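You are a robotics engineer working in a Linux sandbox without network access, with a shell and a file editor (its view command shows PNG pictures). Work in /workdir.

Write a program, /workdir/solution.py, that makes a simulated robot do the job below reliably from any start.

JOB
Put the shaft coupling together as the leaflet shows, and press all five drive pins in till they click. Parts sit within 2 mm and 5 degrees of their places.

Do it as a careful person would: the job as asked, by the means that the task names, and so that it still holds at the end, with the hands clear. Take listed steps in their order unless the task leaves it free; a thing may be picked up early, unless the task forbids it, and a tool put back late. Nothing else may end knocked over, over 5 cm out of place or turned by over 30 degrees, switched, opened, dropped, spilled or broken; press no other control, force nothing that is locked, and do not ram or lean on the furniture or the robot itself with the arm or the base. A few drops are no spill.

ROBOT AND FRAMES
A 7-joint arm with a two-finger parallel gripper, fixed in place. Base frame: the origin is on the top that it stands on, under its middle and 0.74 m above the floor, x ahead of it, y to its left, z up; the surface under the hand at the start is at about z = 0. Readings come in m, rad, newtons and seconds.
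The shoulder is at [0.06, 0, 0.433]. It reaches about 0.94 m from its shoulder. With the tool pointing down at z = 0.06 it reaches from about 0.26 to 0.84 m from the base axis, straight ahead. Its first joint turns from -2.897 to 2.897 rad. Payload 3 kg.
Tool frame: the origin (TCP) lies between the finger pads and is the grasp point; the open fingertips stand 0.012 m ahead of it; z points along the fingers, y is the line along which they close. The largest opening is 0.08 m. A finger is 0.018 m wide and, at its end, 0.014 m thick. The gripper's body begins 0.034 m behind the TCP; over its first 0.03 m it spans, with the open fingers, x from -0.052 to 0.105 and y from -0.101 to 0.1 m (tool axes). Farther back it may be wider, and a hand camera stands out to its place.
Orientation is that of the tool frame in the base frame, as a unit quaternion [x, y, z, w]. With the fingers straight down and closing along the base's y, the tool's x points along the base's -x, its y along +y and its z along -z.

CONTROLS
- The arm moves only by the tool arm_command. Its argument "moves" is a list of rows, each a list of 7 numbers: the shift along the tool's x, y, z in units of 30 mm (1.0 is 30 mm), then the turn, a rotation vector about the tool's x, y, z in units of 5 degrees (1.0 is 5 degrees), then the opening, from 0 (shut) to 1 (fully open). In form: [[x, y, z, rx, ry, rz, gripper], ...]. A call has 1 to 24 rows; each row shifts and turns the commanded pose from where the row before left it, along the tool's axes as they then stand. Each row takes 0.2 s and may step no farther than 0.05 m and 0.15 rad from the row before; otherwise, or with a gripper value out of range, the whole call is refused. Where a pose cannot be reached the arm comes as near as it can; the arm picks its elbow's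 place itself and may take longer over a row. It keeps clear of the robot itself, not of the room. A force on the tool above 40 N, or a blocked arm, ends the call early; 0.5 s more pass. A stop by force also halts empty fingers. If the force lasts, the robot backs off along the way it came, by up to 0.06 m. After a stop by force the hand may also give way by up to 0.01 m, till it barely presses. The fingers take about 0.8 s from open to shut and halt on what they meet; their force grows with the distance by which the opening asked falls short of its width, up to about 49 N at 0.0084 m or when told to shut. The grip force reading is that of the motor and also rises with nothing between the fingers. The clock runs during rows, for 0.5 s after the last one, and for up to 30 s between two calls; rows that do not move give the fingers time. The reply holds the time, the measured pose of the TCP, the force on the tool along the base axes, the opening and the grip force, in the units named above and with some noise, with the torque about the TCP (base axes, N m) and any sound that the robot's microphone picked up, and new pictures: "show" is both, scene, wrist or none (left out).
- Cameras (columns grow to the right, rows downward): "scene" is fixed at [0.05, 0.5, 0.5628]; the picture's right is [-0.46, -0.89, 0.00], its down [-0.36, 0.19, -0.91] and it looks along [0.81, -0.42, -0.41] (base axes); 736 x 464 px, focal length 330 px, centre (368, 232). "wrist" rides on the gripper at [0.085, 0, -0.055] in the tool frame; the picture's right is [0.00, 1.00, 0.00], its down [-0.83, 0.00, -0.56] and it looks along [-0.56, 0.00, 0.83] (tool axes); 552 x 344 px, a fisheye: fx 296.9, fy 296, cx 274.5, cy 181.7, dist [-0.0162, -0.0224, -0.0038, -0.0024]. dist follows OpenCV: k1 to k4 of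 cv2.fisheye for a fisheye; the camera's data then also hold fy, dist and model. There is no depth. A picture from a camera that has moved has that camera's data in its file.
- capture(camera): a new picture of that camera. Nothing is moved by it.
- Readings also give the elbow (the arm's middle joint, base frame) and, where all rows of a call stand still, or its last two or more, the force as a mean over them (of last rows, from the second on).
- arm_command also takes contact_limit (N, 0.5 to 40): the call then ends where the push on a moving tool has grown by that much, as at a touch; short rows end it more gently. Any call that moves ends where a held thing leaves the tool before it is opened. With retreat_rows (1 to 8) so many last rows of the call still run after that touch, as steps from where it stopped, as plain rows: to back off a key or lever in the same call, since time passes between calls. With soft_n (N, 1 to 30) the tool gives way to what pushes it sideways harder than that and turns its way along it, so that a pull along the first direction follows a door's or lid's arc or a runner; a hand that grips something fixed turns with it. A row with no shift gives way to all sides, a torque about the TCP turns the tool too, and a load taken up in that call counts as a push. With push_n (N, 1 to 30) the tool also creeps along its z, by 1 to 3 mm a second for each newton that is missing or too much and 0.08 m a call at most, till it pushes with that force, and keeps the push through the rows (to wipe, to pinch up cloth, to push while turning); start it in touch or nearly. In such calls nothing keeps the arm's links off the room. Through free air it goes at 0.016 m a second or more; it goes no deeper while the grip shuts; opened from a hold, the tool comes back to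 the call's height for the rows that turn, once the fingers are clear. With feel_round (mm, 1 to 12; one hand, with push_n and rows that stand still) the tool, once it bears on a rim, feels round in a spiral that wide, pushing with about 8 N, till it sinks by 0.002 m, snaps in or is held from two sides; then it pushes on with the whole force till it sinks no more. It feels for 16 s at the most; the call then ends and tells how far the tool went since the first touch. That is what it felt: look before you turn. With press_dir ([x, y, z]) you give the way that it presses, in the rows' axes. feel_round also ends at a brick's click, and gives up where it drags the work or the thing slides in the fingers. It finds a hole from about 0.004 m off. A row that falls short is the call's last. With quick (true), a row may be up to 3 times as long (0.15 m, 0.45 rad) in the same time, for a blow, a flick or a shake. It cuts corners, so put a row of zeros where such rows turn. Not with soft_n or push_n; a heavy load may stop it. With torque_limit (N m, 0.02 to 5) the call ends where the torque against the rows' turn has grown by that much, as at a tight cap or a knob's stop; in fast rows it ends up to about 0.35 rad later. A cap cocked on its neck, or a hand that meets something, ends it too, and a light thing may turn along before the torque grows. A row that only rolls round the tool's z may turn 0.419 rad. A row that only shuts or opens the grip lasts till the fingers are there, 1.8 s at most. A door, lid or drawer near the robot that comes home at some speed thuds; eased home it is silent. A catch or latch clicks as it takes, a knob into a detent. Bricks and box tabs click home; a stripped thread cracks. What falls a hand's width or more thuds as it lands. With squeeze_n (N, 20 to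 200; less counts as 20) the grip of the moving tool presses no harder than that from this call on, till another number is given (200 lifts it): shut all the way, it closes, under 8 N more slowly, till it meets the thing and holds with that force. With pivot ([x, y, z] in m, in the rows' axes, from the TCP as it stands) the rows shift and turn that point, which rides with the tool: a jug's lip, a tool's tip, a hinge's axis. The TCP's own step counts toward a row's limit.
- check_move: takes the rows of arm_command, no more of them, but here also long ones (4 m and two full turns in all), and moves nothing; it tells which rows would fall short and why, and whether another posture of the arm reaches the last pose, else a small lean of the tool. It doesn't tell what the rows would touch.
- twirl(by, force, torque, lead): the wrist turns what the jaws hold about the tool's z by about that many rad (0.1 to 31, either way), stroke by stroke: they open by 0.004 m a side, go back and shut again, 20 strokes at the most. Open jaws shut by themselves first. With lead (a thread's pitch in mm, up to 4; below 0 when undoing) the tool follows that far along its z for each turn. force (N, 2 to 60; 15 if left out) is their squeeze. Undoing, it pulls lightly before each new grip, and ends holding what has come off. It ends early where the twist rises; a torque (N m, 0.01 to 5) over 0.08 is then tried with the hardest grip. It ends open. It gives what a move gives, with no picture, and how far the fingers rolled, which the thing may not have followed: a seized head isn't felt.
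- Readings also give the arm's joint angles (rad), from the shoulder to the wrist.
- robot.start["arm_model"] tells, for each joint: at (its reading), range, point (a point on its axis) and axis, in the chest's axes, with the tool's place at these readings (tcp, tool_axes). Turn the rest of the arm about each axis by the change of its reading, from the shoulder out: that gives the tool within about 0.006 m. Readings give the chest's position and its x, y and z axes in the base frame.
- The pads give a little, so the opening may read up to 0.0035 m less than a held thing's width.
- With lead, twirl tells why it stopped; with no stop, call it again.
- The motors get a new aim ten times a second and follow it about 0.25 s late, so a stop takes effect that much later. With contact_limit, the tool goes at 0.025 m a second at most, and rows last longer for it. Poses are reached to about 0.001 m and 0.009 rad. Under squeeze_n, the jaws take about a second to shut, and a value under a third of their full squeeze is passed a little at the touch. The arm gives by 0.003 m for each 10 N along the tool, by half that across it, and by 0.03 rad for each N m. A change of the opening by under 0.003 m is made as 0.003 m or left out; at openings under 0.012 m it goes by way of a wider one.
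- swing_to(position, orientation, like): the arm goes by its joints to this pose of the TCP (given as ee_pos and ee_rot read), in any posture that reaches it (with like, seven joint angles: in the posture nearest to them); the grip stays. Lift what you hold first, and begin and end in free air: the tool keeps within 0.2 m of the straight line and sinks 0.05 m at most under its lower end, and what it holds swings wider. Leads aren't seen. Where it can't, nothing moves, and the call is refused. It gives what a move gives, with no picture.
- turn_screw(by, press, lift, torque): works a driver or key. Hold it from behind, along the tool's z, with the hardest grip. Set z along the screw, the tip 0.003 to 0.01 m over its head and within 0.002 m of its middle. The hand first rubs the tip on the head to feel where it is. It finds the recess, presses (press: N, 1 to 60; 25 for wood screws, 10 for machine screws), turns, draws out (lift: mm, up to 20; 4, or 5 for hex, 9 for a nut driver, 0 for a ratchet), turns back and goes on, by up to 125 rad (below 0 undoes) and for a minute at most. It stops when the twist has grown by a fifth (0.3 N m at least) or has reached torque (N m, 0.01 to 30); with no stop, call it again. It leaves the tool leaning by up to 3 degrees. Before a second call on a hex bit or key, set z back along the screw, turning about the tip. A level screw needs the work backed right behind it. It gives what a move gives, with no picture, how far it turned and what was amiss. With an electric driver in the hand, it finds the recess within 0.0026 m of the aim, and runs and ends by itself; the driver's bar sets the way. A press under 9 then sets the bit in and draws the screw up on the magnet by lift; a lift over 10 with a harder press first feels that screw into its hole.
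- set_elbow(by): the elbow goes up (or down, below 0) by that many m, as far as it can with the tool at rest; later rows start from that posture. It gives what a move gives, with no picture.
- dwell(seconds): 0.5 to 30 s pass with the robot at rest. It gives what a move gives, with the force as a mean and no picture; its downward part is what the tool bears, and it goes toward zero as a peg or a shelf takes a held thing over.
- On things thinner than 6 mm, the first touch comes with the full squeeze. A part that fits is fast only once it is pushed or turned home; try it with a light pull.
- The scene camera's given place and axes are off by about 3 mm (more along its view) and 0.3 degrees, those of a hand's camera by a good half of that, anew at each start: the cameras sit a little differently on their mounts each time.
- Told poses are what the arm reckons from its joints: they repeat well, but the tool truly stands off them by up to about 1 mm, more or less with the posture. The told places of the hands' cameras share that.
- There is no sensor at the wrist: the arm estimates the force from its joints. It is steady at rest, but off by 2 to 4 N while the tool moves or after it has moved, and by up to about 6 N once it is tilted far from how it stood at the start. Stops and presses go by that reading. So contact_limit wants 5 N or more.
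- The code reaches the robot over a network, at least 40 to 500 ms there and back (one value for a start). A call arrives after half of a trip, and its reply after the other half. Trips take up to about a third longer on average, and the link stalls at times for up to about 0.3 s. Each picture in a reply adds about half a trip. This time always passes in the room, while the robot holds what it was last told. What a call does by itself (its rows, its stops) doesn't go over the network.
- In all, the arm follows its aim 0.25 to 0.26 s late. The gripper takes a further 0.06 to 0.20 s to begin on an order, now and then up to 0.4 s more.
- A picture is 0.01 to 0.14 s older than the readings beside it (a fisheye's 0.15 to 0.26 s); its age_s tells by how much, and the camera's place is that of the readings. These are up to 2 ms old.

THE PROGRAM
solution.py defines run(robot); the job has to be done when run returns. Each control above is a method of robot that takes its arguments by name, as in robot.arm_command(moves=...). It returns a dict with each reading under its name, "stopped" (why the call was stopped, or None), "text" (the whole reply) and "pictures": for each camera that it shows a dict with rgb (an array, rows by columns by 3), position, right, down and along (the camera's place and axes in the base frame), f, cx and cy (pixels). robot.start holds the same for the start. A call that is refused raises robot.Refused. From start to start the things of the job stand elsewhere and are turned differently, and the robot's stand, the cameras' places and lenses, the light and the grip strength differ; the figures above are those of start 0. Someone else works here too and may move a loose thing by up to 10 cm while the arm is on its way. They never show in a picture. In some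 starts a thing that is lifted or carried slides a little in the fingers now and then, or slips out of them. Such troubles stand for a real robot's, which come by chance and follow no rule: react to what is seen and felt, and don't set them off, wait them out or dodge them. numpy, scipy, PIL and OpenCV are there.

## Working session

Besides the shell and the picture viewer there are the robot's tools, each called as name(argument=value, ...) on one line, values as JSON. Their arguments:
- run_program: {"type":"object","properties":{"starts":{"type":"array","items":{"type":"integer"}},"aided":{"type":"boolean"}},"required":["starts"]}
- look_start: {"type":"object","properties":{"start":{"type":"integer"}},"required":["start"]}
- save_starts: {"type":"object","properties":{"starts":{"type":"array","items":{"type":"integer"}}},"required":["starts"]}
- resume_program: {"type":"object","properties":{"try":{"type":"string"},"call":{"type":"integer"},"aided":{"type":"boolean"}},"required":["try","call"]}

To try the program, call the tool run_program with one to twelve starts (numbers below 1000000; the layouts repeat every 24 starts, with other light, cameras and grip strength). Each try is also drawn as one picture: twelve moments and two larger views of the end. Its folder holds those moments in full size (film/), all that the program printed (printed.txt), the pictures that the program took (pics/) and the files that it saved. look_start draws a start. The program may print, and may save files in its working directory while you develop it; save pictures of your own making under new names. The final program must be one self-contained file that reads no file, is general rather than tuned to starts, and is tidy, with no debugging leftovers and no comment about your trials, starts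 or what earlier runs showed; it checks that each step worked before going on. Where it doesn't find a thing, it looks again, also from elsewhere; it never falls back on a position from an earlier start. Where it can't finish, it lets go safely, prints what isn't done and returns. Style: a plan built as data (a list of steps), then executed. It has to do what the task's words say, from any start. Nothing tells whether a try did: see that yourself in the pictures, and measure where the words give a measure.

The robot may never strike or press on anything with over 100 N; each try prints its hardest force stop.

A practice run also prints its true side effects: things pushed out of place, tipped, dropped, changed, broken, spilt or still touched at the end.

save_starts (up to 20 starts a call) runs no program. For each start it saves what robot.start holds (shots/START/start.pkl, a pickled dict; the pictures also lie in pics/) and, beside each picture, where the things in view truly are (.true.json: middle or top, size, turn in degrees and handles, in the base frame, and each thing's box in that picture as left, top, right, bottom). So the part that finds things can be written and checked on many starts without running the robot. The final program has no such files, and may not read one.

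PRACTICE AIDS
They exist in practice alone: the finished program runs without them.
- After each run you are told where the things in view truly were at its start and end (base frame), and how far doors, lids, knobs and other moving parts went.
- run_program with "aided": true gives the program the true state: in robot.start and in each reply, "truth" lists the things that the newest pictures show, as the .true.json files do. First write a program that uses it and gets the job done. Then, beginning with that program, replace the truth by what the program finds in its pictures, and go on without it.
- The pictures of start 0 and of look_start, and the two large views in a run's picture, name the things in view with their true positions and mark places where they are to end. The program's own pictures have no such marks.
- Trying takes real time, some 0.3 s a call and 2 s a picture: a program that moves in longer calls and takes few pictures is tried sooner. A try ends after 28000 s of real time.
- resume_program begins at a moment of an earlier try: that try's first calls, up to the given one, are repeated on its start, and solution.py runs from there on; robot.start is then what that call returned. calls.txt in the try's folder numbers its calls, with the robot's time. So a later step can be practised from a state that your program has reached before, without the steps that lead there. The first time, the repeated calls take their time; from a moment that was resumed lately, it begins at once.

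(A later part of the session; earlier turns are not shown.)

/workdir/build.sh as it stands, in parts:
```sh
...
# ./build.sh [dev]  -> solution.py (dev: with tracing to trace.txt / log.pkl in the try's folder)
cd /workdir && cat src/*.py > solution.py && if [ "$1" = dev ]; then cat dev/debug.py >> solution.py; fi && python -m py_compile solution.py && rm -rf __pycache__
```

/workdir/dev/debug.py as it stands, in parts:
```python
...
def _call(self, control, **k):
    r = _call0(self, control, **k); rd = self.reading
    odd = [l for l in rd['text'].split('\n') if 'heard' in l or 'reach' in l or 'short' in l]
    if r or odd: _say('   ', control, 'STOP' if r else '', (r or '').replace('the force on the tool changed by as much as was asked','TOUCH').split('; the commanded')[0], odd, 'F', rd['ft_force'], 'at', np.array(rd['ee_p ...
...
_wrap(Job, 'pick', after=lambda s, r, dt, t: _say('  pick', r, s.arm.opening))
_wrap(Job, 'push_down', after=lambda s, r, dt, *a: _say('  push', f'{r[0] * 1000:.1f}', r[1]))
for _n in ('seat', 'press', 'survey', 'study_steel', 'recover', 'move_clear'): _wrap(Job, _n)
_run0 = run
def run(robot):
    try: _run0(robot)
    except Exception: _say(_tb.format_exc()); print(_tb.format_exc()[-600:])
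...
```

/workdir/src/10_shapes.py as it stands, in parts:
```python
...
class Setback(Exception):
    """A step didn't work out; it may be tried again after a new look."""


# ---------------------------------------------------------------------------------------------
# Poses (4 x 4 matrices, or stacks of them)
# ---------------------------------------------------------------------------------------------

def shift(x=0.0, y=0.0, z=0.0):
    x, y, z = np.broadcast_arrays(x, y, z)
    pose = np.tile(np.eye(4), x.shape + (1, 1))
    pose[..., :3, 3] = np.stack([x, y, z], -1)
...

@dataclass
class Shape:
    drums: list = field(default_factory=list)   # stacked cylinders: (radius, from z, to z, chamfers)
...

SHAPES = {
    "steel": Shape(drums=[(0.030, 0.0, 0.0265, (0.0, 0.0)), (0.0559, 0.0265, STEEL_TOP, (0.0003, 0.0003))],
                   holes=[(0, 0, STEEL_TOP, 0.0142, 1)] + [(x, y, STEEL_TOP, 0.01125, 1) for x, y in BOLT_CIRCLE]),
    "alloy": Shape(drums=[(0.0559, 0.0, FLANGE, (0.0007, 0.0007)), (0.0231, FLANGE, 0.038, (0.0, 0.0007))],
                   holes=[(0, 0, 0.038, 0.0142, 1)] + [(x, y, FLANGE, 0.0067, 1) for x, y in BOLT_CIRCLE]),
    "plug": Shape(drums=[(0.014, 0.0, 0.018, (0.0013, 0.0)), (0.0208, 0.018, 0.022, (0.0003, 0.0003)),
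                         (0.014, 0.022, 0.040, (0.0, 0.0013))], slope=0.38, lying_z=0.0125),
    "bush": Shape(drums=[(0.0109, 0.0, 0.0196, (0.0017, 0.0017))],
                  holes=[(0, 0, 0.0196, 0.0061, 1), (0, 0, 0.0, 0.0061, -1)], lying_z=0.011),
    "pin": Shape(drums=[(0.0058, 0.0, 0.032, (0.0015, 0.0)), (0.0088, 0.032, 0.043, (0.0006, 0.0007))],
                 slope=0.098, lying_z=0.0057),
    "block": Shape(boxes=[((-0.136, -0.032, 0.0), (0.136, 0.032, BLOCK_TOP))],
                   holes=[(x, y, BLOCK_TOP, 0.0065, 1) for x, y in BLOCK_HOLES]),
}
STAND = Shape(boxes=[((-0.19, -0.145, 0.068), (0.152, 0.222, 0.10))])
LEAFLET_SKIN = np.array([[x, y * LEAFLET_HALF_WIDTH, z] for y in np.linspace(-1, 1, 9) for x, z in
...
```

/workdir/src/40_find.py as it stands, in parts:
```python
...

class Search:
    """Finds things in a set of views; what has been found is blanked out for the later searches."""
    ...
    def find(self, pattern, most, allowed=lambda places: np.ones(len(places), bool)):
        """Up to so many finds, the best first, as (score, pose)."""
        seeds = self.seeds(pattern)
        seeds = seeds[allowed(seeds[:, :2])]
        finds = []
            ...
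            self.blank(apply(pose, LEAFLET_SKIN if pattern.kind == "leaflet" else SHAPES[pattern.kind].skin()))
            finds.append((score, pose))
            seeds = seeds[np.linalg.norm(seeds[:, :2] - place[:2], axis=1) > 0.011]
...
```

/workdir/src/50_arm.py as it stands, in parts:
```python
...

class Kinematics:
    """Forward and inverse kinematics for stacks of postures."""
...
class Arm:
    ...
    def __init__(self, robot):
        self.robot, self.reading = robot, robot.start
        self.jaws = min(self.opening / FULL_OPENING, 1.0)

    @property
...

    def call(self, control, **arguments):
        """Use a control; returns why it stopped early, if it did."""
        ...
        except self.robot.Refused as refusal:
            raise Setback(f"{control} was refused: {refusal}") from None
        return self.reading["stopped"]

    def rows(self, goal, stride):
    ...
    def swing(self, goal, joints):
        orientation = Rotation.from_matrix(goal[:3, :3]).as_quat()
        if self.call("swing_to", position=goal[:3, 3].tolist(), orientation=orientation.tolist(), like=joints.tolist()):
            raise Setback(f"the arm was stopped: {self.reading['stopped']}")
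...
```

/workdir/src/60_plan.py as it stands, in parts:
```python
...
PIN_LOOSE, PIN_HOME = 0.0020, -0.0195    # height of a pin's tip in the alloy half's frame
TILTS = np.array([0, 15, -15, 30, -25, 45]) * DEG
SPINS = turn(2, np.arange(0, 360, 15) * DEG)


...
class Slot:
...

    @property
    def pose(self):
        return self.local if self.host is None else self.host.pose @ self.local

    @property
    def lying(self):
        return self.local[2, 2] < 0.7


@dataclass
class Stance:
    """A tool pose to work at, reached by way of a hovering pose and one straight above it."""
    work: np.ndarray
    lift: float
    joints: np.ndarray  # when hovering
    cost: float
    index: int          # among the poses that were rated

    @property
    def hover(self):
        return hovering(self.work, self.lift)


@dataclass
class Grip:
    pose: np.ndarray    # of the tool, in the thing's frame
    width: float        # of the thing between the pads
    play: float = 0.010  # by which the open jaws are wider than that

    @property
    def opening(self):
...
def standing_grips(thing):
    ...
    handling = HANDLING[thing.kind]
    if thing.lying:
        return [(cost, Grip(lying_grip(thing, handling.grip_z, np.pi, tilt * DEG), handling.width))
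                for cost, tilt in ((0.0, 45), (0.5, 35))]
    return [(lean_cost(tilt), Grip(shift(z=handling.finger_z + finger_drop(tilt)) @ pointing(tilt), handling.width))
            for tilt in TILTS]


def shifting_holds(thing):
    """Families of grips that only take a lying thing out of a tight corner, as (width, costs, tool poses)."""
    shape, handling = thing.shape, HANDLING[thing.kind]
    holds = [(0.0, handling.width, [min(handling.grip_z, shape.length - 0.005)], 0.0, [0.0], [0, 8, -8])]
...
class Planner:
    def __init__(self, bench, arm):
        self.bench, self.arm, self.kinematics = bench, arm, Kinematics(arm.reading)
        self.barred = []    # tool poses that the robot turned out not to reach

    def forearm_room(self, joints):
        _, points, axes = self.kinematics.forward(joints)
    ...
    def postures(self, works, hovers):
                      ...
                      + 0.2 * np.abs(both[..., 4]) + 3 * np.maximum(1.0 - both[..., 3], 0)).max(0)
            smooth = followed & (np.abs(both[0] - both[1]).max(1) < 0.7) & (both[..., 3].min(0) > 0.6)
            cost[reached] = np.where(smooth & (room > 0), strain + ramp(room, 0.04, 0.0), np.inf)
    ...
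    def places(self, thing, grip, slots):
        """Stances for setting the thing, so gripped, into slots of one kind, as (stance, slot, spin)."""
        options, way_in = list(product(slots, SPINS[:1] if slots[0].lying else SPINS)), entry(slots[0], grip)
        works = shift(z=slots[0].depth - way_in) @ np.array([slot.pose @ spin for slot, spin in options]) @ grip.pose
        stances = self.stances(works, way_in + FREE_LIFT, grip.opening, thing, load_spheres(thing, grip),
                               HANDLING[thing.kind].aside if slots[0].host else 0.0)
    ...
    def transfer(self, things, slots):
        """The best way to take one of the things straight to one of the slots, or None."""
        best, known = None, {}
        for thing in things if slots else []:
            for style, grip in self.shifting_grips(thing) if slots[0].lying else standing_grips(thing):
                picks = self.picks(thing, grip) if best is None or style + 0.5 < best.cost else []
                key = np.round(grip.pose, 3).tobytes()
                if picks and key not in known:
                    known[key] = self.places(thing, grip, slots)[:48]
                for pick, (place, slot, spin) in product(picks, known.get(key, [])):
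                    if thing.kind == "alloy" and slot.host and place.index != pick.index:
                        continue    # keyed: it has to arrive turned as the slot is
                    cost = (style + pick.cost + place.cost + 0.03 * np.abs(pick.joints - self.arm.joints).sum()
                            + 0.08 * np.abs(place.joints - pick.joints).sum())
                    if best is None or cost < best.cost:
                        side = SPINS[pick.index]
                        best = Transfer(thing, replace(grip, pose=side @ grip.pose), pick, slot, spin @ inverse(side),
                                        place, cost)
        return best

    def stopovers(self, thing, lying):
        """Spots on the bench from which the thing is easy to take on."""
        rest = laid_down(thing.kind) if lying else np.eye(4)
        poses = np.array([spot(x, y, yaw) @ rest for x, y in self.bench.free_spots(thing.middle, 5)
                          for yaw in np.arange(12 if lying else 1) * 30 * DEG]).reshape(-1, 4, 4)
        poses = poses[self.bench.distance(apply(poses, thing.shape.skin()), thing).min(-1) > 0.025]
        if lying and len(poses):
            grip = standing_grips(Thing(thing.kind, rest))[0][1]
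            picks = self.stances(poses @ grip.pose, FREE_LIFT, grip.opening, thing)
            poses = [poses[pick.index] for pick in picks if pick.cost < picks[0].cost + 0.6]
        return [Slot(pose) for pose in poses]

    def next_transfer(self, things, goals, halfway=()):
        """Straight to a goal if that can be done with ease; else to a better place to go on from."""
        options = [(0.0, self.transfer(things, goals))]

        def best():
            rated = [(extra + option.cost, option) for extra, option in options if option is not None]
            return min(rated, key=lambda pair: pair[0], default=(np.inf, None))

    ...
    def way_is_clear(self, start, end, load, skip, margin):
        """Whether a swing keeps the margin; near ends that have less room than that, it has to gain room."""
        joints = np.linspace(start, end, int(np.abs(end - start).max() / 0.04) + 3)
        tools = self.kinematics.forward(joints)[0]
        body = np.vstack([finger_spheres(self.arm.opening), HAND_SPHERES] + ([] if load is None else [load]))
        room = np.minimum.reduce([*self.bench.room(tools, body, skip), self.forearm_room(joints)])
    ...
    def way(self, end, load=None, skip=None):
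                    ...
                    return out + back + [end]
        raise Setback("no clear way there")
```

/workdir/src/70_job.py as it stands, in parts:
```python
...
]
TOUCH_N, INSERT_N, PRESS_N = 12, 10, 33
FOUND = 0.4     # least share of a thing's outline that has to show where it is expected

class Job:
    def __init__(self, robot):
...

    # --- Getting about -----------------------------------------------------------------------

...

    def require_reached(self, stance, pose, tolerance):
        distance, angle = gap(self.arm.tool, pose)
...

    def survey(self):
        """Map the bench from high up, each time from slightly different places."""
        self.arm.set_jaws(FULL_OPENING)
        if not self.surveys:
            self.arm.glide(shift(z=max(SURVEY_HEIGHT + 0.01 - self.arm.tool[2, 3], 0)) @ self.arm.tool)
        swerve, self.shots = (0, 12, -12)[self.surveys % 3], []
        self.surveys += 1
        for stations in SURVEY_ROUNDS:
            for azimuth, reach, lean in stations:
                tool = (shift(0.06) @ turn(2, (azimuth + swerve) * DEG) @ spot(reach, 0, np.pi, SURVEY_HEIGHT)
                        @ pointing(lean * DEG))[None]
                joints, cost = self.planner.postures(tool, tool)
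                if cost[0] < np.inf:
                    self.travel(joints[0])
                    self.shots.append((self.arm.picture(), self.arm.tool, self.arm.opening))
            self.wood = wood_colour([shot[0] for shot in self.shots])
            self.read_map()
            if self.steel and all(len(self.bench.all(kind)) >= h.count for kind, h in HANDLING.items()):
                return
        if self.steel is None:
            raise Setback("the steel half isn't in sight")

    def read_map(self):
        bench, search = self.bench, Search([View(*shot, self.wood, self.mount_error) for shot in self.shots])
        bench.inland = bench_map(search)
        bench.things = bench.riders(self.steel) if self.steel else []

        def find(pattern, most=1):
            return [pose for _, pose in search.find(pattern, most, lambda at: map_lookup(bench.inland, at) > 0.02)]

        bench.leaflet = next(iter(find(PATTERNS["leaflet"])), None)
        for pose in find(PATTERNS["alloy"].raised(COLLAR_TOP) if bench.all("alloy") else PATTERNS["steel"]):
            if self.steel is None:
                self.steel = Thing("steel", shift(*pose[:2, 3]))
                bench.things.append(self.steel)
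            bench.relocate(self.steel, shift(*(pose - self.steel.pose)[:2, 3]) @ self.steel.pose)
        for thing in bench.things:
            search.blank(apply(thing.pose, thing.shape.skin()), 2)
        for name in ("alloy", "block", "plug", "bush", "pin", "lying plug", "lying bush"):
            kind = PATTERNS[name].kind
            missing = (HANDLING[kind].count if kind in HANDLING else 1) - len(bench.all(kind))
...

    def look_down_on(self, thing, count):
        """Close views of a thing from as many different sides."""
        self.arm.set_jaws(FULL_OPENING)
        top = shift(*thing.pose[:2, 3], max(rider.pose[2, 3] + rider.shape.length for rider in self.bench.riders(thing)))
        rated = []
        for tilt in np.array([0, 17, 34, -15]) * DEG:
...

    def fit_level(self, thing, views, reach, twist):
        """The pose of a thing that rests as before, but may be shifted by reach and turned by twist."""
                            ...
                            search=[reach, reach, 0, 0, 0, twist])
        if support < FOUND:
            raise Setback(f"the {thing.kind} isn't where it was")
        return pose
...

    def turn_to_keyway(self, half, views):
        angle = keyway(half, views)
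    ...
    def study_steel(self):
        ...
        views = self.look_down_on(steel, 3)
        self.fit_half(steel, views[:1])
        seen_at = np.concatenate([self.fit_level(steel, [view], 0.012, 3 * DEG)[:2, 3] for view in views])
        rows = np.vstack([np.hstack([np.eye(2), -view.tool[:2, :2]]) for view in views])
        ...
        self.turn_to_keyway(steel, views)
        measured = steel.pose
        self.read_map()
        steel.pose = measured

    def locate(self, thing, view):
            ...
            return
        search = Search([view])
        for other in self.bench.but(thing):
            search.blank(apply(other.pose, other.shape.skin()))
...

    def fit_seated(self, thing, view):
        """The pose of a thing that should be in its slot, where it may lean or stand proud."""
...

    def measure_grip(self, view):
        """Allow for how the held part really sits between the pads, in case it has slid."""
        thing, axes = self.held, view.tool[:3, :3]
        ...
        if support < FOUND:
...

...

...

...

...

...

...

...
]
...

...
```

```bash
cd /workdir; python - <<'E'
p='src/10_shapes.py'; s=open(p).read()
a=s.index('SHAPES = {'); b=s.index('STAND = ')
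s=s[:a]+'''SHAPES = {
    "steel": Shape(drums=[(0.030, 0.0, 0.0265, (0.0, 0.0)), (0.056, 0.0265, STEEL_TOP, (0.0003, 0.0003))], sink=0.0008,
                   holes=[(0, 0, STEEL_TOP, 0.0142, 1)] + [(x, y, STEEL_TOP, 0.01145, 1) for x, y in BOLT_CIRCLE]),
    "alloy": Shape(drums=[(0.056, 0.0, FLANGE, (0.0007, 0.0007)), (0.0231, FLANGE, 0.0382, (0.0, 0.0007))], sink=0.0004,
                   holes=[(0, 0, 0.0382, 0.0141, 1)] + [(x, y, FLANGE, 0.0062, 1) for x, y in BOLT_CIRCLE]),
    "plug": Shape(drums=[(0.014, 0.0, 0.018, (0.0013, 0.0)), (0.0208, 0.018, 0.022, (0.0003, 0.0003)),
                         (0.014, 0.022, 0.040, (0.0, 0.0013))], slope=0.38, lying_z=0.0125),
    "bush": Shape(drums=[(0.0109, 0.0, 0.0201, (0.0013, 0.0013))], sink=0.0011, lying_z=0.011,
                  holes=[(0, 0, 0.0201, 0.0061, 1), (0, 0, 0.0, 0.0061, -1)]),
    "pin": Shape(drums=[(0.0058, 0.0, 0.032, (0.0016, 0.0)), (0.0087, 0.032, 0.043, (0.0004, 0.0007))],
                 slope=0.098, lying_z=0.0057),
    "block": Shape(boxes=[((-0.136, -0.032, 0.0), (0.136, 0.032, BLOCK_TOP))],
                   holes=[(x, y, BLOCK_TOP, 0.0065, 1) for x, y in BLOCK_HOLES]),
}
'''+s[b:]
open(p,'w').write(s)
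E
cd dev; export OMP_NUM_THREADS=1; python t_grip.py 010_start40 010_start39 010_start38 010_start41 | grep -v alloy
```

```text
010_start40
bush  v21  true(-0.1  0.2 -0.0) | 1.00 (-0.0 -0.6 -0.1) -0 | 1.00 ( 0.0 -0.6 -0.2) -1
bush  v24  true(-0.6  0.1 -0.1) | 1.00 (-0.5 -0.6 -0.9) -0 | 1.00 (-0.6 -0.6 -0.9) -1
bush  v27  true(-1.0  0.4  2.2) | 0.98 ( 0.1 -0.8  1.0) -0 | 0.98 (-0.2 -0.8  1.2) -0
bush  v30  true( 0.3  0.3  1.3) | 0.83 ( 0.1 -0.7  0.6) -0 | 0.93 ( 1.4 -0.7 -0.3) -3
bush  v33  true( 1.0  0.5  1.3) | 0.79 ( 0.7 -0.3  0.6) 0 | 0.93 ( 3.0 -0.4 -1.1) -2
plug  v45  true(-0.0  0.3 -0.6) | 0.85 (-0.6 -0.3 -0.5) -0 | 0.91 ( 1.0 -0.4 -2.6) -7
pin   v52  true( 0.9 -0.1 -0.4) | 0.95 (-0.5  0.3 -1.0) -0 | 0.91 (-0.3  0.3 -1.2) -1
pin   v54  true(-0.6  0.4  0.8) | 0.86 (-0.0 -0.9 -0.5) 0 | 0.91 ( 0.8 -0.9 -1.1) -0
pin   v59  true( 1.3 -0.4  1.4) | 0.95 ( 1.0 -0.3  0.3) 0 | 0.90 ( 1.9 -0.3 -0.5) -2
pin   v82  true( 0.1 -0.1 -0.1) | 0.94 (-0.6  0.2 -0.7) -0 | 0.94 (-0.7  0.2 -0.6) -0
pin   v89  true( 0.3  0.2 -0.1) | 0.92 (-0.0  0.6 -0.8) 0 | 0.92 ( 0.1  0.6 -0.9) 0
pin   v95  true( 0.5  0.3  1.4) | 0.91 (-0.3  0.5  1.0) -0 | 0.87 (-0.8  0.5  1.5) -1
010_start39
bush  v12  true(-0.1  0.3  0.8) | 0.98 (-0.3  0.1 -0.7) -0 | 0.98 (-0.1  0.1 -0.9) -1
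bush  v15  true(-0.3 -0.0 -0.1) | 0.98 (-0.2  0.2 -0.7) -0 | 0.98 ( 0.0  0.2 -0.9) -1
bush  v18  true( 0.1  0.8  0.1) | 0.90 (-0.1  0.2 -0.9) 0 | 0.95 ( 1.6  0.3 -2.1) -3
bush  v21  true( 0.5 -0.2  0.3) | 0.83 ( 0.4  0.1 -0.2) 0 | 0.96 ( 2.3  0.1 -1.5) -3
bush  v24  true(-0.2 -0.2  0.8) | 0.89 ( 0.4 -0.1 -0.3) -0 | 0.95 ( 1.6 -0.1 -1.3) -2
plug  v27  true( 1.3  0.2  0.2) | 0.84 ( 0.7 -0.0 -0.3) -0 | 0.83 ( 1.1  0.0 -0.6) -1
pin   v35  true( 0.5  0.1  2.8) | 0.78 ( 0.0 -0.0  1.2) -0 | 0.88 (-0.4 -0.1  1.8) -3
pin   v37  true(-0.4  0.4  1.3) | 0.82 ( 0.2  0.6  0.3) -0 | 0.62 ( 4.4 -0.3 -0.4) 6
010_start38
bush  v12  true(-0.1 -0.1  0.4) | 1.00 (-0.7  0.6 -0.9) 0 | 1.00 (-0.9  0.6 -0.8) 1
bush  v15  true( 0.3 -0.1  0.6) | 1.00 (-0.4  0.8 -0.7) 0 | 1.00 (-0.4  0.8 -0.7) 1
bush  v18  true(-0.0  0.4  0.2) | 0.98 (-0.2  1.0 -0.9) -0 | 0.98 (-0.1  1.0 -1.0) -1
bush  v21  true( 0.6  0.1 -0.1) | 0.93 ( 0.4  0.4 -0.1) -0 | 0.95 ( 1.0  0.4 -0.5) -1
bush  v25  true( 1.1  0.4  0.3) | 0.91 ( 0.7  0.4  0.4) 0 | 0.95 ( 2.3  0.5 -0.8) -1
bush  v26  true(-2.5 -0.7  2.0) | 0.95 (-0.2  0.2  0.0) -0 | 0.91 (-0.8  0.2  0.4) 0
plug  v29  true(-0.1 -0.2  0.2) | 0.86 ( 0.2  0.4 -0.8) -0 | 0.98 (-3.0  0.3  0.3) -4
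pin   v36  true( 0.5 -0.5  0.7) | 0.86 ( 0.0 -0.5  0.3) -0 | 0.85 (-0.1 -0.5  0.5) 0
pin   v38  true(-1.7 -0.3  0.9) | 0.87 (-0.5  0.3 -0.2) -0 | 0.92 (-0.9  0.2 -0.1) -2
010_start41
bush  v12  true( 0.3 -0.0  0.3) | 1.00 (-0.2 -0.4 -0.6) 0 | 1.00 (-0.2 -0.4 -0.7) 2
bush  v15  true(-0.3 -0.6 -0.3) | 1.00 (-0.6 -0.3 -1.1) 0 | 1.00 (-0.8 -0.3 -0.9) 1
bush  v18  true(-0.4  0.0  0.1) | 1.00 (-0.6  0.1 -0.5) 0 | 1.00 (-0.9  0.1 -0.3) 1
bush  v21  true(-0.6 -0.4  0.1) | 1.00 (-0.7  0.0 -0.6) 0 | 1.00 (-1.1  0.0 -0.3) 2
bush  v25  true( 1.8 -0.1  0.9) | 0.93 ( 0.8  0.4  0.9) 0 | 0.95 ( 2.1  0.4 -0.0) -1
plug  v28  true( 0.5 -0.0  0.5) | 0.80 ( 0.2 -0.1 -0.1) -0 | 0.91 (-2.0 -0.1  1.2) 4
pin   v45  true(-0.2  0.3  1.0) | 0.94 (-0.6  0.7 -0.1) -0 | 0.94 (-0.7  0.7 -0.0) -1
pin   v47  true( 0.4 -0.8  0.1) | 0.71 ( 0.0 -0.2 -0.7) 0 | 0.70 ( 0.5 -0.2 -1.0) 2
pin   v53  true( 0.5 -0.4 -0.6) | 0.92 (-0.2  0.5 -1.0) -0 | 0.92 (-0.1  0.5 -1.2) -1
pin   v58  true( 0.1 -0.2 -0.1) | 0.89 (-0.3 -0.2 -0.8) -0 | 0.89 (-0.3 -0.2 -0.9) -0
pin   v71  true( 1.2  0.7  0.9) | 0.72 ( 0.2  0.3  0.6) -0 | 0.72 ( 0.1  0.3  0.6) 0
pin   v85  true(-0.2  0.3  0.5) | 0.95 (-0.7  0.8 -0.8) -0 | 0.95 (-1.0  0.8 -0.6) 0
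```

```bash
cd /workdir; python - <<'E'
p='src/50_arm.py'; s=open(p).read()
s=s.replace('''class Kinematics:''','''class Refusal(Setback):
    """The robot wouldn't take a call, and nothing moved."""


class Kinematics:''')
s=s.replace('raise Setback(f"{control} was refused','raise Refusal(f"{control} was refused')
s=s.replace('''        orientation = Rotation.from_matrix(goal[:3, :3]).as_quat()
        if self.call("swing_to", position=goal[:3, 3].tolist(), orientation=orientation.tolist(), like=joints.tolist()):''','''        position, orientation = goal[:3, 3].tolist(), Rotation.from_matrix(goal[:3, :3]).as_quat().tolist()
        if self.call("swing_to", position=position, orientation=orientation, like=joints.tolist()):''')
s=s.replace('''    def call(self, control''','''    @property
    def heard_click(self):
        return any("heard" in line and "snap" in line for line in self.reading["text"].splitlines())

    def call(self, control''')
open(p,'w').write(s)

p='src/60_plan.py'; s=open(p).read()
s=s.replace('''TILTS = np.array([0, 15, -15, 30, -25, 45]) * DEG
''','''TILTS = np.array([0, 15, -15, 30, -25, 45]) * DEG
RARE_TILTS = np.array([7, -7, 20, -20, 25, -30, 37]) * DEG
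''')
a=s.index("    if thing.lying:\n        return [(cost, Grip(lying_grip"); b=s.index("def shifting_holds")
s=s[:a]+'''    if thing.lying:
        return [(cost, Grip(lying_grip(thing, handling.grip_z, np.pi, tilt * DEG), handling.width))
                for cost, tilt in ((0.0, 45), (0.5, 35))]
    holds = [(0.0, 0.0, TILTS), (2.0, 0.0, RARE_TILTS), (2.8, 0.003, np.append(TILTS, RARE_TILTS))]
    return [(cost + lean_cost(tilt),
             Grip(shift(z=handling.finger_z + higher + finger_drop(tilt)) @ pointing(tilt), handling.width))
            for cost, higher, tilts in holds for tilt in tilts]


'''+s[b:]
s=s.replace('''        self.barred = []    # tool poses that the robot turned out not to reach
''','''        self.barred = []    # tool poses that the robot turned out not to reach
        self.refused = []   # swings that it wouldn't make, as pairs of postures
''')
s=s.replace("(both[..., 3].min(0) > 0.6)","(both[..., 3].min(0) > 0.45)")
a=s.index("        best, known = None, {}"); b=s.index("    def next_transfer")
s=s[:a]+'''        best, known = None, {}
        grips = [(style, thing, grip) for thing in things if slots
                 for style, grip in (self.shifting_grips(thing) if slots[0].lying else standing_grips(thing))]
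        for style, thing, grip in sorted(grips, key=lambda option: option[0]):
            picks = self.picks(thing, grip) if best is None or style + 0.5 < best.cost else []
            key = np.round(grip.pose, 3).tobytes()
            if picks and key not in known:
                known[key] = self.places(thing, grip, slots)[:48]
            for pick, (place, slot, spin) in product(picks, known.get(key, [])):
                if thing.kind == "alloy" and slot.host and place.index != pick.index:
                    continue    # keyed: it has to arrive turned as the slot is
                cost = (style + pick.cost + place.cost + 0.03 * np.abs(pick.joints - self.arm.joints).sum()
                        + 0.08 * np.abs(place.joints - pick.joints).sum())
                if best is None or cost < best.cost:
                    side = SPINS[pick.index]
                    best = Transfer(thing, replace(grip, pose=side @ grip.pose), pick, slot, spin @ inverse(side),
                                    place, cost)
        return best

    def bench_slots(self, thing, rest):
        """Free spots on the bench for the thing, in this pose of rest."""
        yaws = np.arange(12 if rest[2, 2] < 0.99 else 1) * 30 * DEG
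        spots = [spot(x, y, yaw) for x, y in self.bench.free_spots(thing.middle, 5) for yaw in yaws]
        poses = np.reshape(spots, (-1, 4, 4)) @ rest
        roomy = self.bench.distance(apply(poses, thing.shape.skin()), thing).min(-1) > 0.025
        return [Slot(pose) for pose in poses[roomy]]

    def stopovers(self, thing, lying):
        """Spots on the bench from which the thing is easy to take on."""
        slots = self.bench_slots(thing, laid_down(thing.kind) if lying else np.eye(4))
        if lying and slots:
            grip = standing_grips(Thing(thing.kind, slots[0].pose))[0][1]
            picks = self.stances(np.array([slot.pose for slot in slots]) @ grip.pose, FREE_LIFT, grip.opening, thing)
            return [slots[pick.index] for pick in picks if pick.cost < picks[0].cost + 0.6]
        return slots

'''+s[b:]
s=s.replace('''has to gain room."""
''','''has to gain room."""
        if any(np.abs(swing - [start, end]).max() < 0.1 for swing in self.refused):
            return False
''')
open(p,'w').write(s)

p='src/70_job.py'; s=open(p).read()
def swap(a,b,new):
    global s
    i=s.index(a); j=s.index(b,i) if b else len(s); s=s[:i]+new+s[j:]
swap('TOUCH_N, INSERT_N','class Job','''NUDGES = [(0.0012, 0.003)]
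PRESSES = [(0.0012, 0.005), (0.003, 0.008), (0.005, 0.011)]     # row length and overshoot: ever firmer pushes
TOUCH_N, INSERT_N = 12, 10
FOUND = 0.4     # least share of a thing's outline that has to show where it is expected
TOPPLING = shift(z=0.004) @ turn(1, 40 * DEG)   # how to let go of an upright pin so that it ends lying


''')
swap('    # --- Getting about','    def require_reached','''    @property
    def top(self):
        """The upper half of what is assembled so far."""
        return next((alloy for alloy in self.bench.all("alloy") if alloy.slot), self.steel)

    # --- Getting about -----------------------------------------------------------------------

    def travel(self, end):
        """Swing to a posture, in stretches short enough to stay on the way that was checked."""
        load = None if self.held is None else load_spheres(self.held, self.grip)
        for _ in range(6):
            with suppress(Refusal):
                for via in self.planner.way(end, load, self.held):
                    start = self.arm.joints
                    stretches = int(np.abs(via - start)[:6].max() / 1.0) + 1
                    for joints in np.linspace(start, via, stretches + 1)[1:]:
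                        self.arm.swing(self.planner.kinematics.forward(joints[None])[0][0], joints)
                return
            self.planner.refused.append(np.array([start, via]))
        raise Impasse("the robot finds no way there")

    def hover(self, stance):
        try:
            self.travel(stance.joints)
        except Impasse:
            self.planner.barred.append(stance.work)
            raise
        self.require_reached(stance, stance.hover, 0.006)

''')
swap('    def survey(self)','    def look_down_on','''    def survey(self):
        """Map the bench from high up, each time from slightly different places."""
        self.arm.set_jaws(FULL_OPENING)
        if not self.surveys:
            self.arm.glide(shift(z=max(SURVEY_HEIGHT + 0.01 - self.arm.tool[2, 3], 0)) @ self.arm.tool)
        swerve, thorough, self.shots = (0, 12, -12)[self.surveys % 3], self.surveys % 3 == 2, []
        self.surveys += 1
        for stations in SURVEY_ROUNDS:
            for azimuth, reach, lean in stations:
                tool = (shift(0.06) @ turn(2, (azimuth + swerve) * DEG) @ spot(reach, 0, np.pi, SURVEY_HEIGHT)
                        @ pointing(lean * DEG))[None]
                joints, cost = self.planner.postures(tool, tool)
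                if cost[0] < np.inf:
                    with suppress(Impasse):
                        self.travel(joints[0])
                        self.shots.append((self.arm.picture(), self.arm.tool, self.arm.opening))
            if not self.shots:
                raise Setback("no way up to look over the bench")
            self.wood = wood_colour([shot[0] for shot in self.shots])
            self.read_map()
            if self.steel and not thorough and not any(map(self.missing, HANDLING)):
                return
        if self.steel is None:
            raise Setback("the steel half isn't in sight")

    def missing(self, kind):
        return (HANDLING[kind].count if kind in HANDLING else 1) - len(self.bench.all(kind))

    def overview(self):
        return Search([View(*shot, self.wood, self.mount_error) for shot in self.shots])

    def read_map(self):
        """Find everything anew in the pictures of the last survey, except what sits in the coupling."""
        bench, search = self.bench, self.overview()
        bench.inland = bench_map(search)
        bench.things = bench.riders(self.steel) if self.steel else []

        def find(pattern, most=1):
            return search.find(pattern, most, lambda at: map_lookup(bench.inland, at) > 0.02)

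        bench.leaflet = next(iter(find(PATTERNS["leaflet"])), None)
        for pose in find(PATTERNS["alloy"].raised(COLLAR_TOP) if bench.all("alloy") else PATTERNS["steel"]):
            if self.steel is None:
                self.steel = Thing("steel", shift(*pose[:2, 3]))
                bench.things.append(self.steel)
            moved = (pose - self.steel.pose)[:2, 3]
            if np.linalg.norm(moved) > 0.007:
                bench.relocate(self.steel, shift(*moved) @ self.steel.pose)
        for thing in bench.things:
            search.blank(apply(thing.pose, thing.shape.skin()), 2)
        for name in ("alloy", "block", "plug", "bush", "pin", "lying plug", "lying bush"):
            kind = PATTERNS[name].kind
            bench.things += [Thing(kind, pose) for pose in find(PATTERNS[name], self.missing(kind))]
        bench.posts = np.zeros((0, 3))
        posts = clutter(search, bench.inland)
        bench.posts = posts[bench.distance(posts * [1, 1, 0] + 0.03 * UP) > 0.012]

    def search_on_top_of(self, stand, kind):
        """Look for parts of a kind that have landed on the coupling or the block."""
        level, search = stand.pose[2, 3] + stand.shape.holes[-1][2], self.overview()
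        for thing in self.bench.all(kind):
            search.blank(apply(thing.pose, thing.shape.skin()))

        def over_stand(places):
            below = np.column_stack([places, np.full(len(places), level - 0.005)])
            return distance_to(stand.shape, apply(inverse(stand.pose), below)) < 0

        for pattern in PATTERNS.values():
            if pattern.kind == kind:
                poses = search.find(pattern.raised(level), self.missing(kind), over_stand)
                self.bench.things += [Thing(kind, pose) for pose in poses]

''')
swap('        top = shift(*thing.pose[:2, 3], max(rider','        rated = []','''        height = max(rider.pose[2, 3] + rider.shape.length for rider in self.bench.riders(thing))
        top = shift(*thing.pose[:2, 3], height)
''')
swap('    def fit_level','    def turn_to_keyway','''    def fit_level(self, thing, views, reach, twist, guesses=None):
        """The pose of a thing that rests as before, but may be shifted by reach and turned by twist."""
        twist *= thing.lying or thing.kind in ("steel", "alloy", "block")
        fits = [fit(replace(thing, pose=guess), views, self.bench.but(thing),
                    [reach / 2, reach / 2, 0.0005, 0, 0, twist / 2], search=[reach, reach, 0, 0, 0, twist])
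                for guess in guesses or [thing.pose]]
        pose, support = max(fits, key=lambda result: result[1])
        if support < FOUND:
            raise Setback(f"the {thing.kind} isn't where it was")
        return pose

    def fit_half(self, half, views):
        """The pose of a coupling half whose turn isn't known, to a fifth of a turn."""
        return self.fit_level(half, views, 0.012, 8 * DEG, [half.pose @ turn(2, bolt_circle_turn(half, views))])

''')
s=s.replace('''        self.fit_half(steel, views[:1])
''','''        steel.pose = self.fit_half(steel, views[:1])
''').replace('''        measured = steel.pose
        self.read_map()
        steel.pose = measured
''','''        self.read_map()
''')
swap('        search = Search([view])\n','    def fit_seated','''        level, search = thing.pose[2, 3] - thing.lying * thing.shape.lying_z, Search([view])
        level *= level > 0.008
        for other in self.bench.but(thing):
            if not level or other.kind == thing.kind:
                search.blank(apply(other.pose, other.shape.skin()))
        name = "lying " + thing.kind if thing.lying and thing.kind != "pin" else thing.kind
        finds = search.find(PATTERNS[name].raised(level), 2,
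                            lambda at: np.linalg.norm(at - thing.middle[:2], axis=1) < 0.12)
        if not finds:
            raise Setback(f"the {thing.kind} isn't where it was")
        pose = min(finds, key=lambda pose: gap(pose, thing.pose)[0])
        guesses = [pose if thing.lying else spot(*pose[:2, 3], thing.yaw, level)]
        if thing.lying:     # a half hidden part may have been found end for end
            guesses += [nudge(pose, np.append(np.zeros(3), np.pi * UP), replace(thing, pose=pose).middle), thing.pose]
        thing.pose = self.fit_level(thing, [view], 0.006, 8 * DEG, guesses)

''')
s=s.replace('''        if support < FOUND:
            raise Setback(f"the {thing.kind} doesn't show in its place")''','''        if support < FOUND or not shows_top(replace(thing, pose=pose), view):
            raise Setback(f"the {thing.kind} doesn't show in its place")''')
swap('    def measure_grip','    # --- Handling','''    def measure_grip(self, view):
        """Allow for how the held part really sits between the pads, in case it has slid."""
        thing, axes = self.held, view.tool[:3, :3]
        lean, twist = (2 if thing.kind == "pin" else 0.7) * DEG, 2 * DEG * (thing.kind == "alloy")
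        steady = fit(thing, [view], [], [0.0007, 0.0004, 0.001, 0, lean, twist], axes)
        slid = fit(thing, [view], [], [0.003, 0.0004, 0.004, 0, 5 * DEG, twist], axes,
                   search=[0.008, 0, 0.008, 0, 15 * DEG, twist])
        thing.pose, support = slid if slid[1] > steady[1] + 0.25 else steady
        if support < FOUND:
            raise Setback(f"the {thing.kind} doesn't show between the fingers")
        self.grip.pose = inverse(thing.pose) @ view.tool

''')
s=s.replace('''        if distance > 0.005 or angle > 8 * DEG or self.bench.room(work, finger_spheres(grip.opening), thing)[0] < -0.0015:
''','''        room = self.bench.room(work, finger_spheres(grip.opening), thing)[0]
        if distance > 0.005 or angle > 8 * DEG or room < -0.0015:
''')
swap('    def push_down','    # --- Steps','''    def push_down(self, thing, seat, pushes):
        """Push a thing into its seat with the shut fingertips; returns how proud it stays and if it clicked."""
        self.arm.set_jaws(0.0)
        top, lift = shift(*seat[:3, 3] + thing.shape.length * UP), thing.pose[2, 3] - seat[2, 3] + 0.008
        rated = [(stance.cost + 3 * abs(tilt), stance) for tilt in np.array([0, 12, -12, 25, -22, 35]) * DEG
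                 for stance in self.planner.stances(
                     top @ SPINS @ pointing(tilt) @ shift(0.009 * np.sign(tilt), 0, -0.012), lift, 0.0, thing)]
        if not rated:
            raise Setback(f"no way to reach the top of the {thing.kind}")
        stance = min(rated, key=lambda pair: pair[0] + 0.05 * np.abs(pair[1].joints - self.arm.joints).sum())[1]
        self.hover(stance)
        host = self.fit_level(thing.host, [self.view()], 0.004, 3 * DEG)
        work = shift(*(host - thing.host.pose)[:2, 3]) @ stance.work
        self.bench.relocate(thing.host, host)
        for stride, overshoot in pushes:
            self.lower(work, (lift, lift - 0.004))
            clicked = False
            for goal in (work, shift(z=-overshoot) @ work):
                stopped = self.arm.move(goal, stride=stride)
                clicked = clicked or self.arm.heard_click
                if stopped:
                    break
            proud = self.arm.tool[2, 3] - work[2, 3]
            self.arm.glide(shift(z=0.01) @ self.arm.tool, stride=0.005)
            if clicked:
                break
        self.withdraw(lift - 0.01)
        return proud, clicked

''')
open(p,'w').write(s)
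E
grep -n "def way" -A 4 src/60_plan.py | head -20
```

```text
371:    def way_is_clear(self, start, end, load, skip, margin):
372-        """Whether a swing keeps the margin; near ends that have less room than that, it has to gain room."""
373-        if any(np.abs(swing - [start, end]).max() < 0.1 for swing in self.refused):
374-            return False
375-        joints = np.linspace(start, end, int(np.abs(end - start).max() / 0.04) + 3)
--
383:    def way(self, end, load=None, skip=None):
384-        """Postures that lead from the present one to the end, as low as the things on the bench allow."""
385-        def raised(joints, margin):
386-            tool = self.kinematics.forward(joints[None])[0][0]
387-            outward = np.append(tool[:2, 3] - self.kinematics.points[0, :2], 0)
```

```bash
cd /workdir; python - <<'E'
p='src/50_arm.py'; s=open(p).read()
s=s.replace('''    @property
    def heard_click(self):
        return any("heard" in line and "snap" in line for line in self.reading["text"].splitlines())

''','')
s=s.replace('''        self.jaws = min(self.opening / FULL_OPENING, 1.0)
''','''        self.jaws, self.clicks = min(self.opening / FULL_OPENING, 1.0), 0
''')
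s=s.replace('''from None
        return''','''from None
        self.clicks += any("heard" in line and "snap" in line for line in self.reading["text"].splitlines())
        return''')
s=s.replace('''class Refusal(Setback):
    """The robot wouldn't take a call, and nothing moved."""


''','')
open(p,'w').write(s)
p='src/10_shapes.py'; s=open(p).read()
s=s.replace('''after a new look."""
''','''after a new look."""


class Refusal(Setback):
    """The robot wouldn't take a call, and nothing moved."""


class Impasse(Setback):
    """There is no way to a posture from where the arm is."""
''',1)
open(p,'w').write(s)
p='src/60_plan.py'; s=open(p).read()
s=s.replace('raise Setback("no clear way there")','raise Impasse("no clear way there")')
open(p,'w').write(s)
p='src/40_find.py'; s=open(p).read()
s=s.replace('"""Up to so many finds, the best first, as (score, pose)."""\n        seeds = self.seeds(pattern)\n','"""The poses of up to so many finds, the best first."""\n        if most <= 0:\n            return []\n        seeds = self.seeds(pattern)\n').replace("finds.append((score, pose))","finds.append(pose)")
s=s.replace('''class Search:''','''def shows_top(thing, view):
    """Whether an upright part's colour shows where its top face would be."""
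    face = apply(thing.pose, ring(0.8 * thing.shape.drums[-1][0], thing.shape.length, 16))
    return sample(view.classes[PATTERNS[thing.kind].colour], view.project(face)).mean() > 0.4


class Search:''')
open(p,'w').write(s)

p='src/70_job.py'; s=open(p).read()
def swap(a,b,new):
    global s
    i=s.index(a); j=s.index(b,i) if b else len(s); s=s[:i]+new+s[j:]
swap('        for stride, overshoot in pushes:','    # --- Steps','''        clicks = self.arm.clicks
        for stride, overshoot in pushes:
            self.lower(work, (lift, lift - 0.004))
            self.arm.move(shift(z=-overshoot) @ work, stride=stride)
            seated = self.arm.tool[2, 3] - work[2, 3] < 0.002
            self.arm.glide(shift(z=lift) @ self.arm.tool, stride=0.008)
            if seated and self.arm.clicks > clicks:
                break
        self.arm.glide(stance.hover)
        if seated:
            thing.pose = shift(z=seat[2, 3] - thing.slot.pose[2, 3]) @ thing.slot.pose
        return seated

''')
s=s.replace('''"""Push a thing into its seat with the shut fingertips; returns how proud it stays and if it clicked."""''','''"""Push a thing down with the shut fingertips till it clicks; returns whether it got to its seat."""''')
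s=s.replace('''self.bench.all("alloy")[0], hole, FLANGE''','''self.top, hole, FLANGE''')
swap('            if kind == "alloy" and waiting[0].slot is None','            transfer = ','''            if kind == "alloy":
                views = self.look_down_on(waiting[0], 1)
                waiting[0].pose = self.fit_half(waiting[0], views)
                self.turn_to_keyway(waiting[0], views)
''')
s=s.replace("self.check_seat(transfer.thing)","self.check_seat(transfer.thing, self.view())")
swap('    def check_seat','@dataclass\nclass Step','''    def check_seat(self, thing, view):
        """Count the thing as done if it sits as it should; else it will be taken out and set again."""
        seat, pose = thing.pose, self.fit_seated(thing, view)
        if thing.kind == "alloy":
            yaw = heading(pose[:3, 0])
            thing.done = gap(pose, seat)[0] < 0.002 and abs(wrap(yaw - thing.yaw)) < 1.2 * DEG
            thing.pose = spot(*pose[:2, 3], yaw, seat[2, 3]) if thing.done else pose
        elif thing.kind != "pin" and pose[2, 3] - seat[2, 3] > 0.003:
            thing.pose = pose
            thing.done = self.push_down(thing, seat, NUDGES)
        else:
            thing.done = True

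    def press(self, count):
        """Press pins home until so many have clicked."""
        while len(self.pressed) < count:
            self.seat("pin", len(self.pressed) + 1)
            pin = next(pin for pin in self.bench.all("pin") if pin.done and pin not in self.pressed)
            if not self.push_down(pin, shift(z=PIN_HOME - PIN_LOOSE) @ pin.slot.pose, PRESSES):
                raise Setback("the pin doesn't click home")
            self.pressed.append(pin)

    def move_clear(self):
        self.look_down_on(self.steel, 1)
        self.arm.glide(shift(z=0.08) @ self.arm.tool)

    # --- When a step fails -------------------------------------------------------------------

    def let_go(self):
        """Get the hand off the work, and set down whatever it holds on a free spot."""
        thing = self.held
        try:
            if thing is not None:
                self.require_held()
        except Setback:
            self.held = thing = None
        if thing is None and self.arm.opening < 0.003:
            self.arm.set_jaws(0.01)
        self.arm.move(shift(z=0.03) @ self.arm.tool, stride=0.008)
        if thing is not None:
            thing.pose = self.arm.tool @ inverse(self.grip.pose)
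            upright, lying = np.eye(4), laid_down(thing.kind)
            for rest in {"alloy": [upright], "pin": [lying, TOPPLING]}.get(thing.kind, [upright, lying]):
                options = self.planner.places(thing, self.grip, self.planner.bench_slots(thing, rest))
                if options:
                    self.place(*options[0])
                    return
            raise Setback(f"no place to set the {thing.kind} down")

    def take_stock(self, kind, views):
        """See afresh which of the open slots for a kind hold a part."""
        stock = [Thing(kind, slot.pose, slot) for slot in self.open_slots(kind)]
        stock = [thing for thing in stock if all(shows_top(thing, view) for view in views)]
        kept = [thing for thing in self.bench.riders(self.steel) if thing.kind != kind or thing.done]
        self.bench.things = kept + stock
        return stock

    def recover(self):
        """Put down what is held, and find out anew where everything is."""
        self.let_go()
        self.survey()
        views = self.look_down_on(self.steel, 2)
        due = next(kind for kind in HANDLING if kind == "pin" or self.open_slots(kind))
        if due != "alloy" or not self.take_stock(due, views):
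            self.bench.relocate(self.top, self.fit_half(self.top, views))
        stock = self.take_stock(due, views)
        self.read_map()
        for stand in [self.top] + self.bench.all("block"):
            self.search_on_top_of(stand, due)
        for thing in stock if due in ("bush", "plug") else []:
            self.check_seat(thing, views[-1])


''')
swap('ATTEMPTS = 5',None,'''ATTEMPTS = 6


def carry_out(job, step):
    for attempt in range(ATTEMPTS):
        try:
            if attempt:
                job.recover()
            step.action(job, *step.arguments)
            return True
        except Setback as setback:
            print(f"{step.words}: {setback}")
    return False


def run(robot):
    job = Job(robot)
    for index, step in enumerate(PLAN):
        if not carry_out(job, step):
            with suppress(Setback):
                job.let_go()
                job.arm.glide(shift(z=0.08) @ job.arm.tool)
            print("Not done: " + "; ".join(step.words for step in PLAN[index:]))
            return
    print("The coupling is assembled and all five pins have clicked.")
''')
open(p,'w').write(s)
p='src/60_plan.py'; s=open(p).read()
s=s.replace('''as (stance, slot, spin)."""
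''','''as (stance, slot, spin)."""
        if not slots:
            return []
''')
open(p,'w').write(s)
E
sed -n '/def let_go/,/def take_stock/p' src/70_job.py | head -5
```

```text
    def let_go(self):
        """Get the hand off the work, and set down whatever it holds on a free spot."""
        thing = self.held
        try:
            if thing is not None:
```

```bash
cd /workdir; python - <<'E'
p='src/70_job.py'; s=open(p).read()
def swap(a,b,new):
    global s
    i=s.index(a); j=s.index(b,i) if b else len(s); s=s[:i]+new+s[j:]
swap('        thing = self.held\n        try:','        self.arm.move(shift(z=0.03)','''        if self.held is not None and not self.holding():
            self.arm.set_jaws(self.grip.opening)
            self.held = None
        thing = self.held
''')
swap('    def require_held','    def pick','''    def holding(self):
        return -0.004 < self.arm.opening - self.grip.width < 0.003

    def require_held(self):
        if not self.holding():
            raise Setback(f"the {self.held.kind} isn't between the fingers")

''')
s=s.replace('''        kept = [thing for thing in self.bench.riders(self.steel) if thing.kind != kind or thing.done]
''','''        kept = [thing for thing in self.bench.things if thing.kind != kind or thing.done or thing.slot is None]
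''')
open(p,'w').write(s)

p='dev/debug.py'; s=open(p).read()
s=s.replace("""_say('  push', f'{r[0] * 1000:.1f}', r[1]))""","""_say('  push', r))""")
s=s.replace("""    r = _call0(self, control, **k); rd = self.reading
""","""    try: r = _call0(self, control, **k)
    except Refusal as e: _say('    REFUSED', str(e)[:80], self.joints, np.array(k.get('like', []))); raise
    rd = self.reading
""")
s=s.replace("_run0 = run\ndef run(robot):\n    try: _run0(robot)","""_wrap(Job, 'take_stock', after=lambda s, r, dt, kind, v: _say('  stock', kind, [t.slot.hole for t in r]))
_wrap(Job, 'search_on_top_of', after=lambda s, r, dt, st, kind: [_say('  ON TOP', t.kind, t.middle) for t in s.bench.all(kind) if not t.slot and t.middle[2] > .026])
_RESUME = None
_carry0 = carry_out
def carry_out(job, step):
    n = PLAN.index(step); b = job.bench
    if _RESUME and n < _RESUME[1]: return True
    if _RESUME and n == _RESUME[1]:
        d = [e[2] for e in _pk.load(open(_RESUME[0], 'rb')) if e[:2] == ('state', n)][0]
        b.things = [Thing(k, p, None, dn) for k, p, dn, _ in d['things']]
        for t, (_, _, _, sl) in zip(b.things, d['things']): t.slot = sl and Slot(sl[0], b.things[sl[1]], *sl[2:])
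        b.leaflet, b.posts, b.inland = d['leaflet'], d['posts'], d['inland'].astype(float); job.steel = b.all('steel')[0]
        job.wood, job.mount_error, job.surveys, job.arm.jaws = d['wood'], d['mount'], d['surveys'], d['jaws']; job.pressed = [b.things[i] for i in d['pressed']]
    if job.steel and job.held is None:
        ix = {id(t): i for i, t in enumerate(b.things)}
        _LOG.append(('state', n, dict(things=[(t.kind, t.pose.copy(), t.done, t.slot and (t.slot.local, ix[id(t.host)], t.slot.hole, t.slot.depth)) for t in b.things], leaflet=b.leaflet, posts=b.posts,
            inland=b.inland.astype(np.float16), wood=job.wood, mount=job.mount_error.copy(), surveys=job.surveys, jaws=job.arm.jaws, pressed=[ix[id(t)] for t in job.pressed], time=job.arm.reading['time'], joints=job.arm.joints)))
    _say('STEP', n, step.words)
    if _RESUME and n >= _RESUME[2]: raise SystemExit
    return _carry0(job, step)
_run0 = run
def run(robot):
    if _RESUME: robot.start = {**[e[1] for e in _pk.load(open(_RESUME[0], 'rb')) if e[0] == 'start'][0], **robot.start}
    try: _run0(robot)
    except SystemExit: pass""")
open(p,'w').write(s)
E
cat build.sh
cat > dev/resume.py <<'E'
"""python dev/resume.py TRY STEP [ENDSTEP] [extra.py]: dev build that resumes; prints the call number"""
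import sys,pickle,subprocess,glob
d=glob.glob(f'/workdir/runs/{sys.argv[1]}*')[0]; n=int(sys.argv[2]); end=int(sys.argv[3]) if sys.argv[3:] else 99
t=[e[2]['time'] for e in pickle.load(open(d+'/log.pkl','rb')) if e[:2]==('state',n)][0]
call=min((abs(float(l.split()[1])-t),int(l.split()[0])) for l in open(d+'/calls.txt'))
subprocess.run(['./build.sh','dev'],cwd='/workdir')
open('/workdir/solution.py','a').write(f"\n_RESUME = ({d+'/log.pkl'!r}, {n}, {end})\n"+''.join(open(f).read() for f in sys.argv[4:]))
print(d.split('/')[-1],'call',call)
E
cat > dev/x.py <<'E'
from common import *
m=module('70'); DEG=m.DEG
import collections
pos=collections.defaultdict(list); neg=collections.defaultdict(list)
def share(thing,view):
    face = m.apply(thing.pose, m.ring(0.8 * thing.shape.drums[-1][0], thing.shape.length, 16))
    return round(float(m.sample(view.classes[m.PATTERNS[thing.kind].colour], view.project(face)).mean()),2)
for r in range(36,42):
    L=Log(m,f'010_start{r}'); prev=None
    for f in L.fits:
        if f[1]=='fit_seated':
            t,v,o=L.case(f,f[9]); pos[t.kind].append(share(t,v[0]))
            if t.kind!='alloy': neg[t.kind].append(share(t,L.view(9 if t.kind!='pin' else L.first))) if not (r==40 and t.kind!='pin') else 0
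            else: L.first=f[4][0]; neg['alloy'].append(share(t,L.view(9)))
    L.cache={}
for k in pos: print(k,sorted(pos[k])[:8],sorted(neg[k])[-8:])
E
cd dev; OMP_NUM_THREADS=1 python x.py
```

```text
#!/bin/sh
# ./build.sh [dev]  -> solution.py (dev: with tracing to trace.txt / log.pkl in the try's folder)
cd /workdir && cat src/*.py > solution.py && if [ "$1" = dev ]; then cat dev/debug.py >> solution.py; fi && python -m py_compile solution.py && rm -rf __pycache__
bush [0.92, 0.98, 0.98, 1.0, 1.0, 1.0, 1.0, 1.0] [0.0, 0.0, 0.0, 0.0, 0.0, 0.0, 0.0, 0.0]
plug [1.0, 1.0, 1.0, 1.0, 1.0] [0.0, 0.0, 0.0, 0.03]
alloy [1.0, 1.0, 1.0, 1.0, 1.0] [0.0, 0.0, 0.0, 0.05, 0.23]
pin [0.08, 0.16, 0.16, 0.2, 0.25, 0.33, 0.56, 0.57] [0.12, 0.12, 0.12, 0.12, 0.13, 0.2, 0.23, 0.36]
```

```bash
cd /workdir; cat > dev/x.py <<'E'
from common import *
m=module('70'); DEG=m.DEG
def val(thing,view):
    face = view.project(m.apply(thing.pose, m.ring(0.8 * thing.shape.drums[-1][0], thing.shape.length, 16)))
    return f"{np.median(m.sample(view.brightness, face)):.1f}/{1-m.sample(view.classes['pale'],face).mean():.2f}"
for r in range(36,42):
    L=Log(m,f'010_start{r}'); a=[];b=[]
    for f in L.fits:
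        if f[1]=='fit_seated':
            t,v,o=L.case(f,f[9])
            if t.kind=='alloy': L.first=f[4][0]
            if t.kind=='pin': a.append(val(t,v[0])); b.append(val(t,L.view(L.first)))
    print(r,*a,'||',*b)
E
cd dev; OMP_NUM_THREADS=1 python x.py
```

```text
36 -0.6/1.00 -0.2/0.72 -0.4/0.92 -0.7/1.00 -0.8/1.00 || 0.3/0.25 0.4/0.25 0.0/0.51 0.1/0.48 0.4/0.29
37 ||
38 -1.2/1.00 -1.0/1.00 || 0.0/0.57 0.4/0.25
39 -1.1/1.00 -1.1/1.00 || 0.1/0.51 0.4/0.25
40 -1.1/1.00 -1.0/1.00 -0.5/0.97 -0.5/0.92 -0.4/0.93 -0.7/1.00 || 0.5/0.28 0.4/0.26 -0.0/0.51 0.4/0.26 0.1/0.50 0.5/0.24
41 -0.8/1.00 -1.0/1.00 -0.6/0.97 -0.6/1.00 -0.7/1.00 -0.3/0.86 || 0.3/0.28 0.3/0.28 0.1/0.34 0.0/0.47 0.0/0.52 0.3/0.30
```

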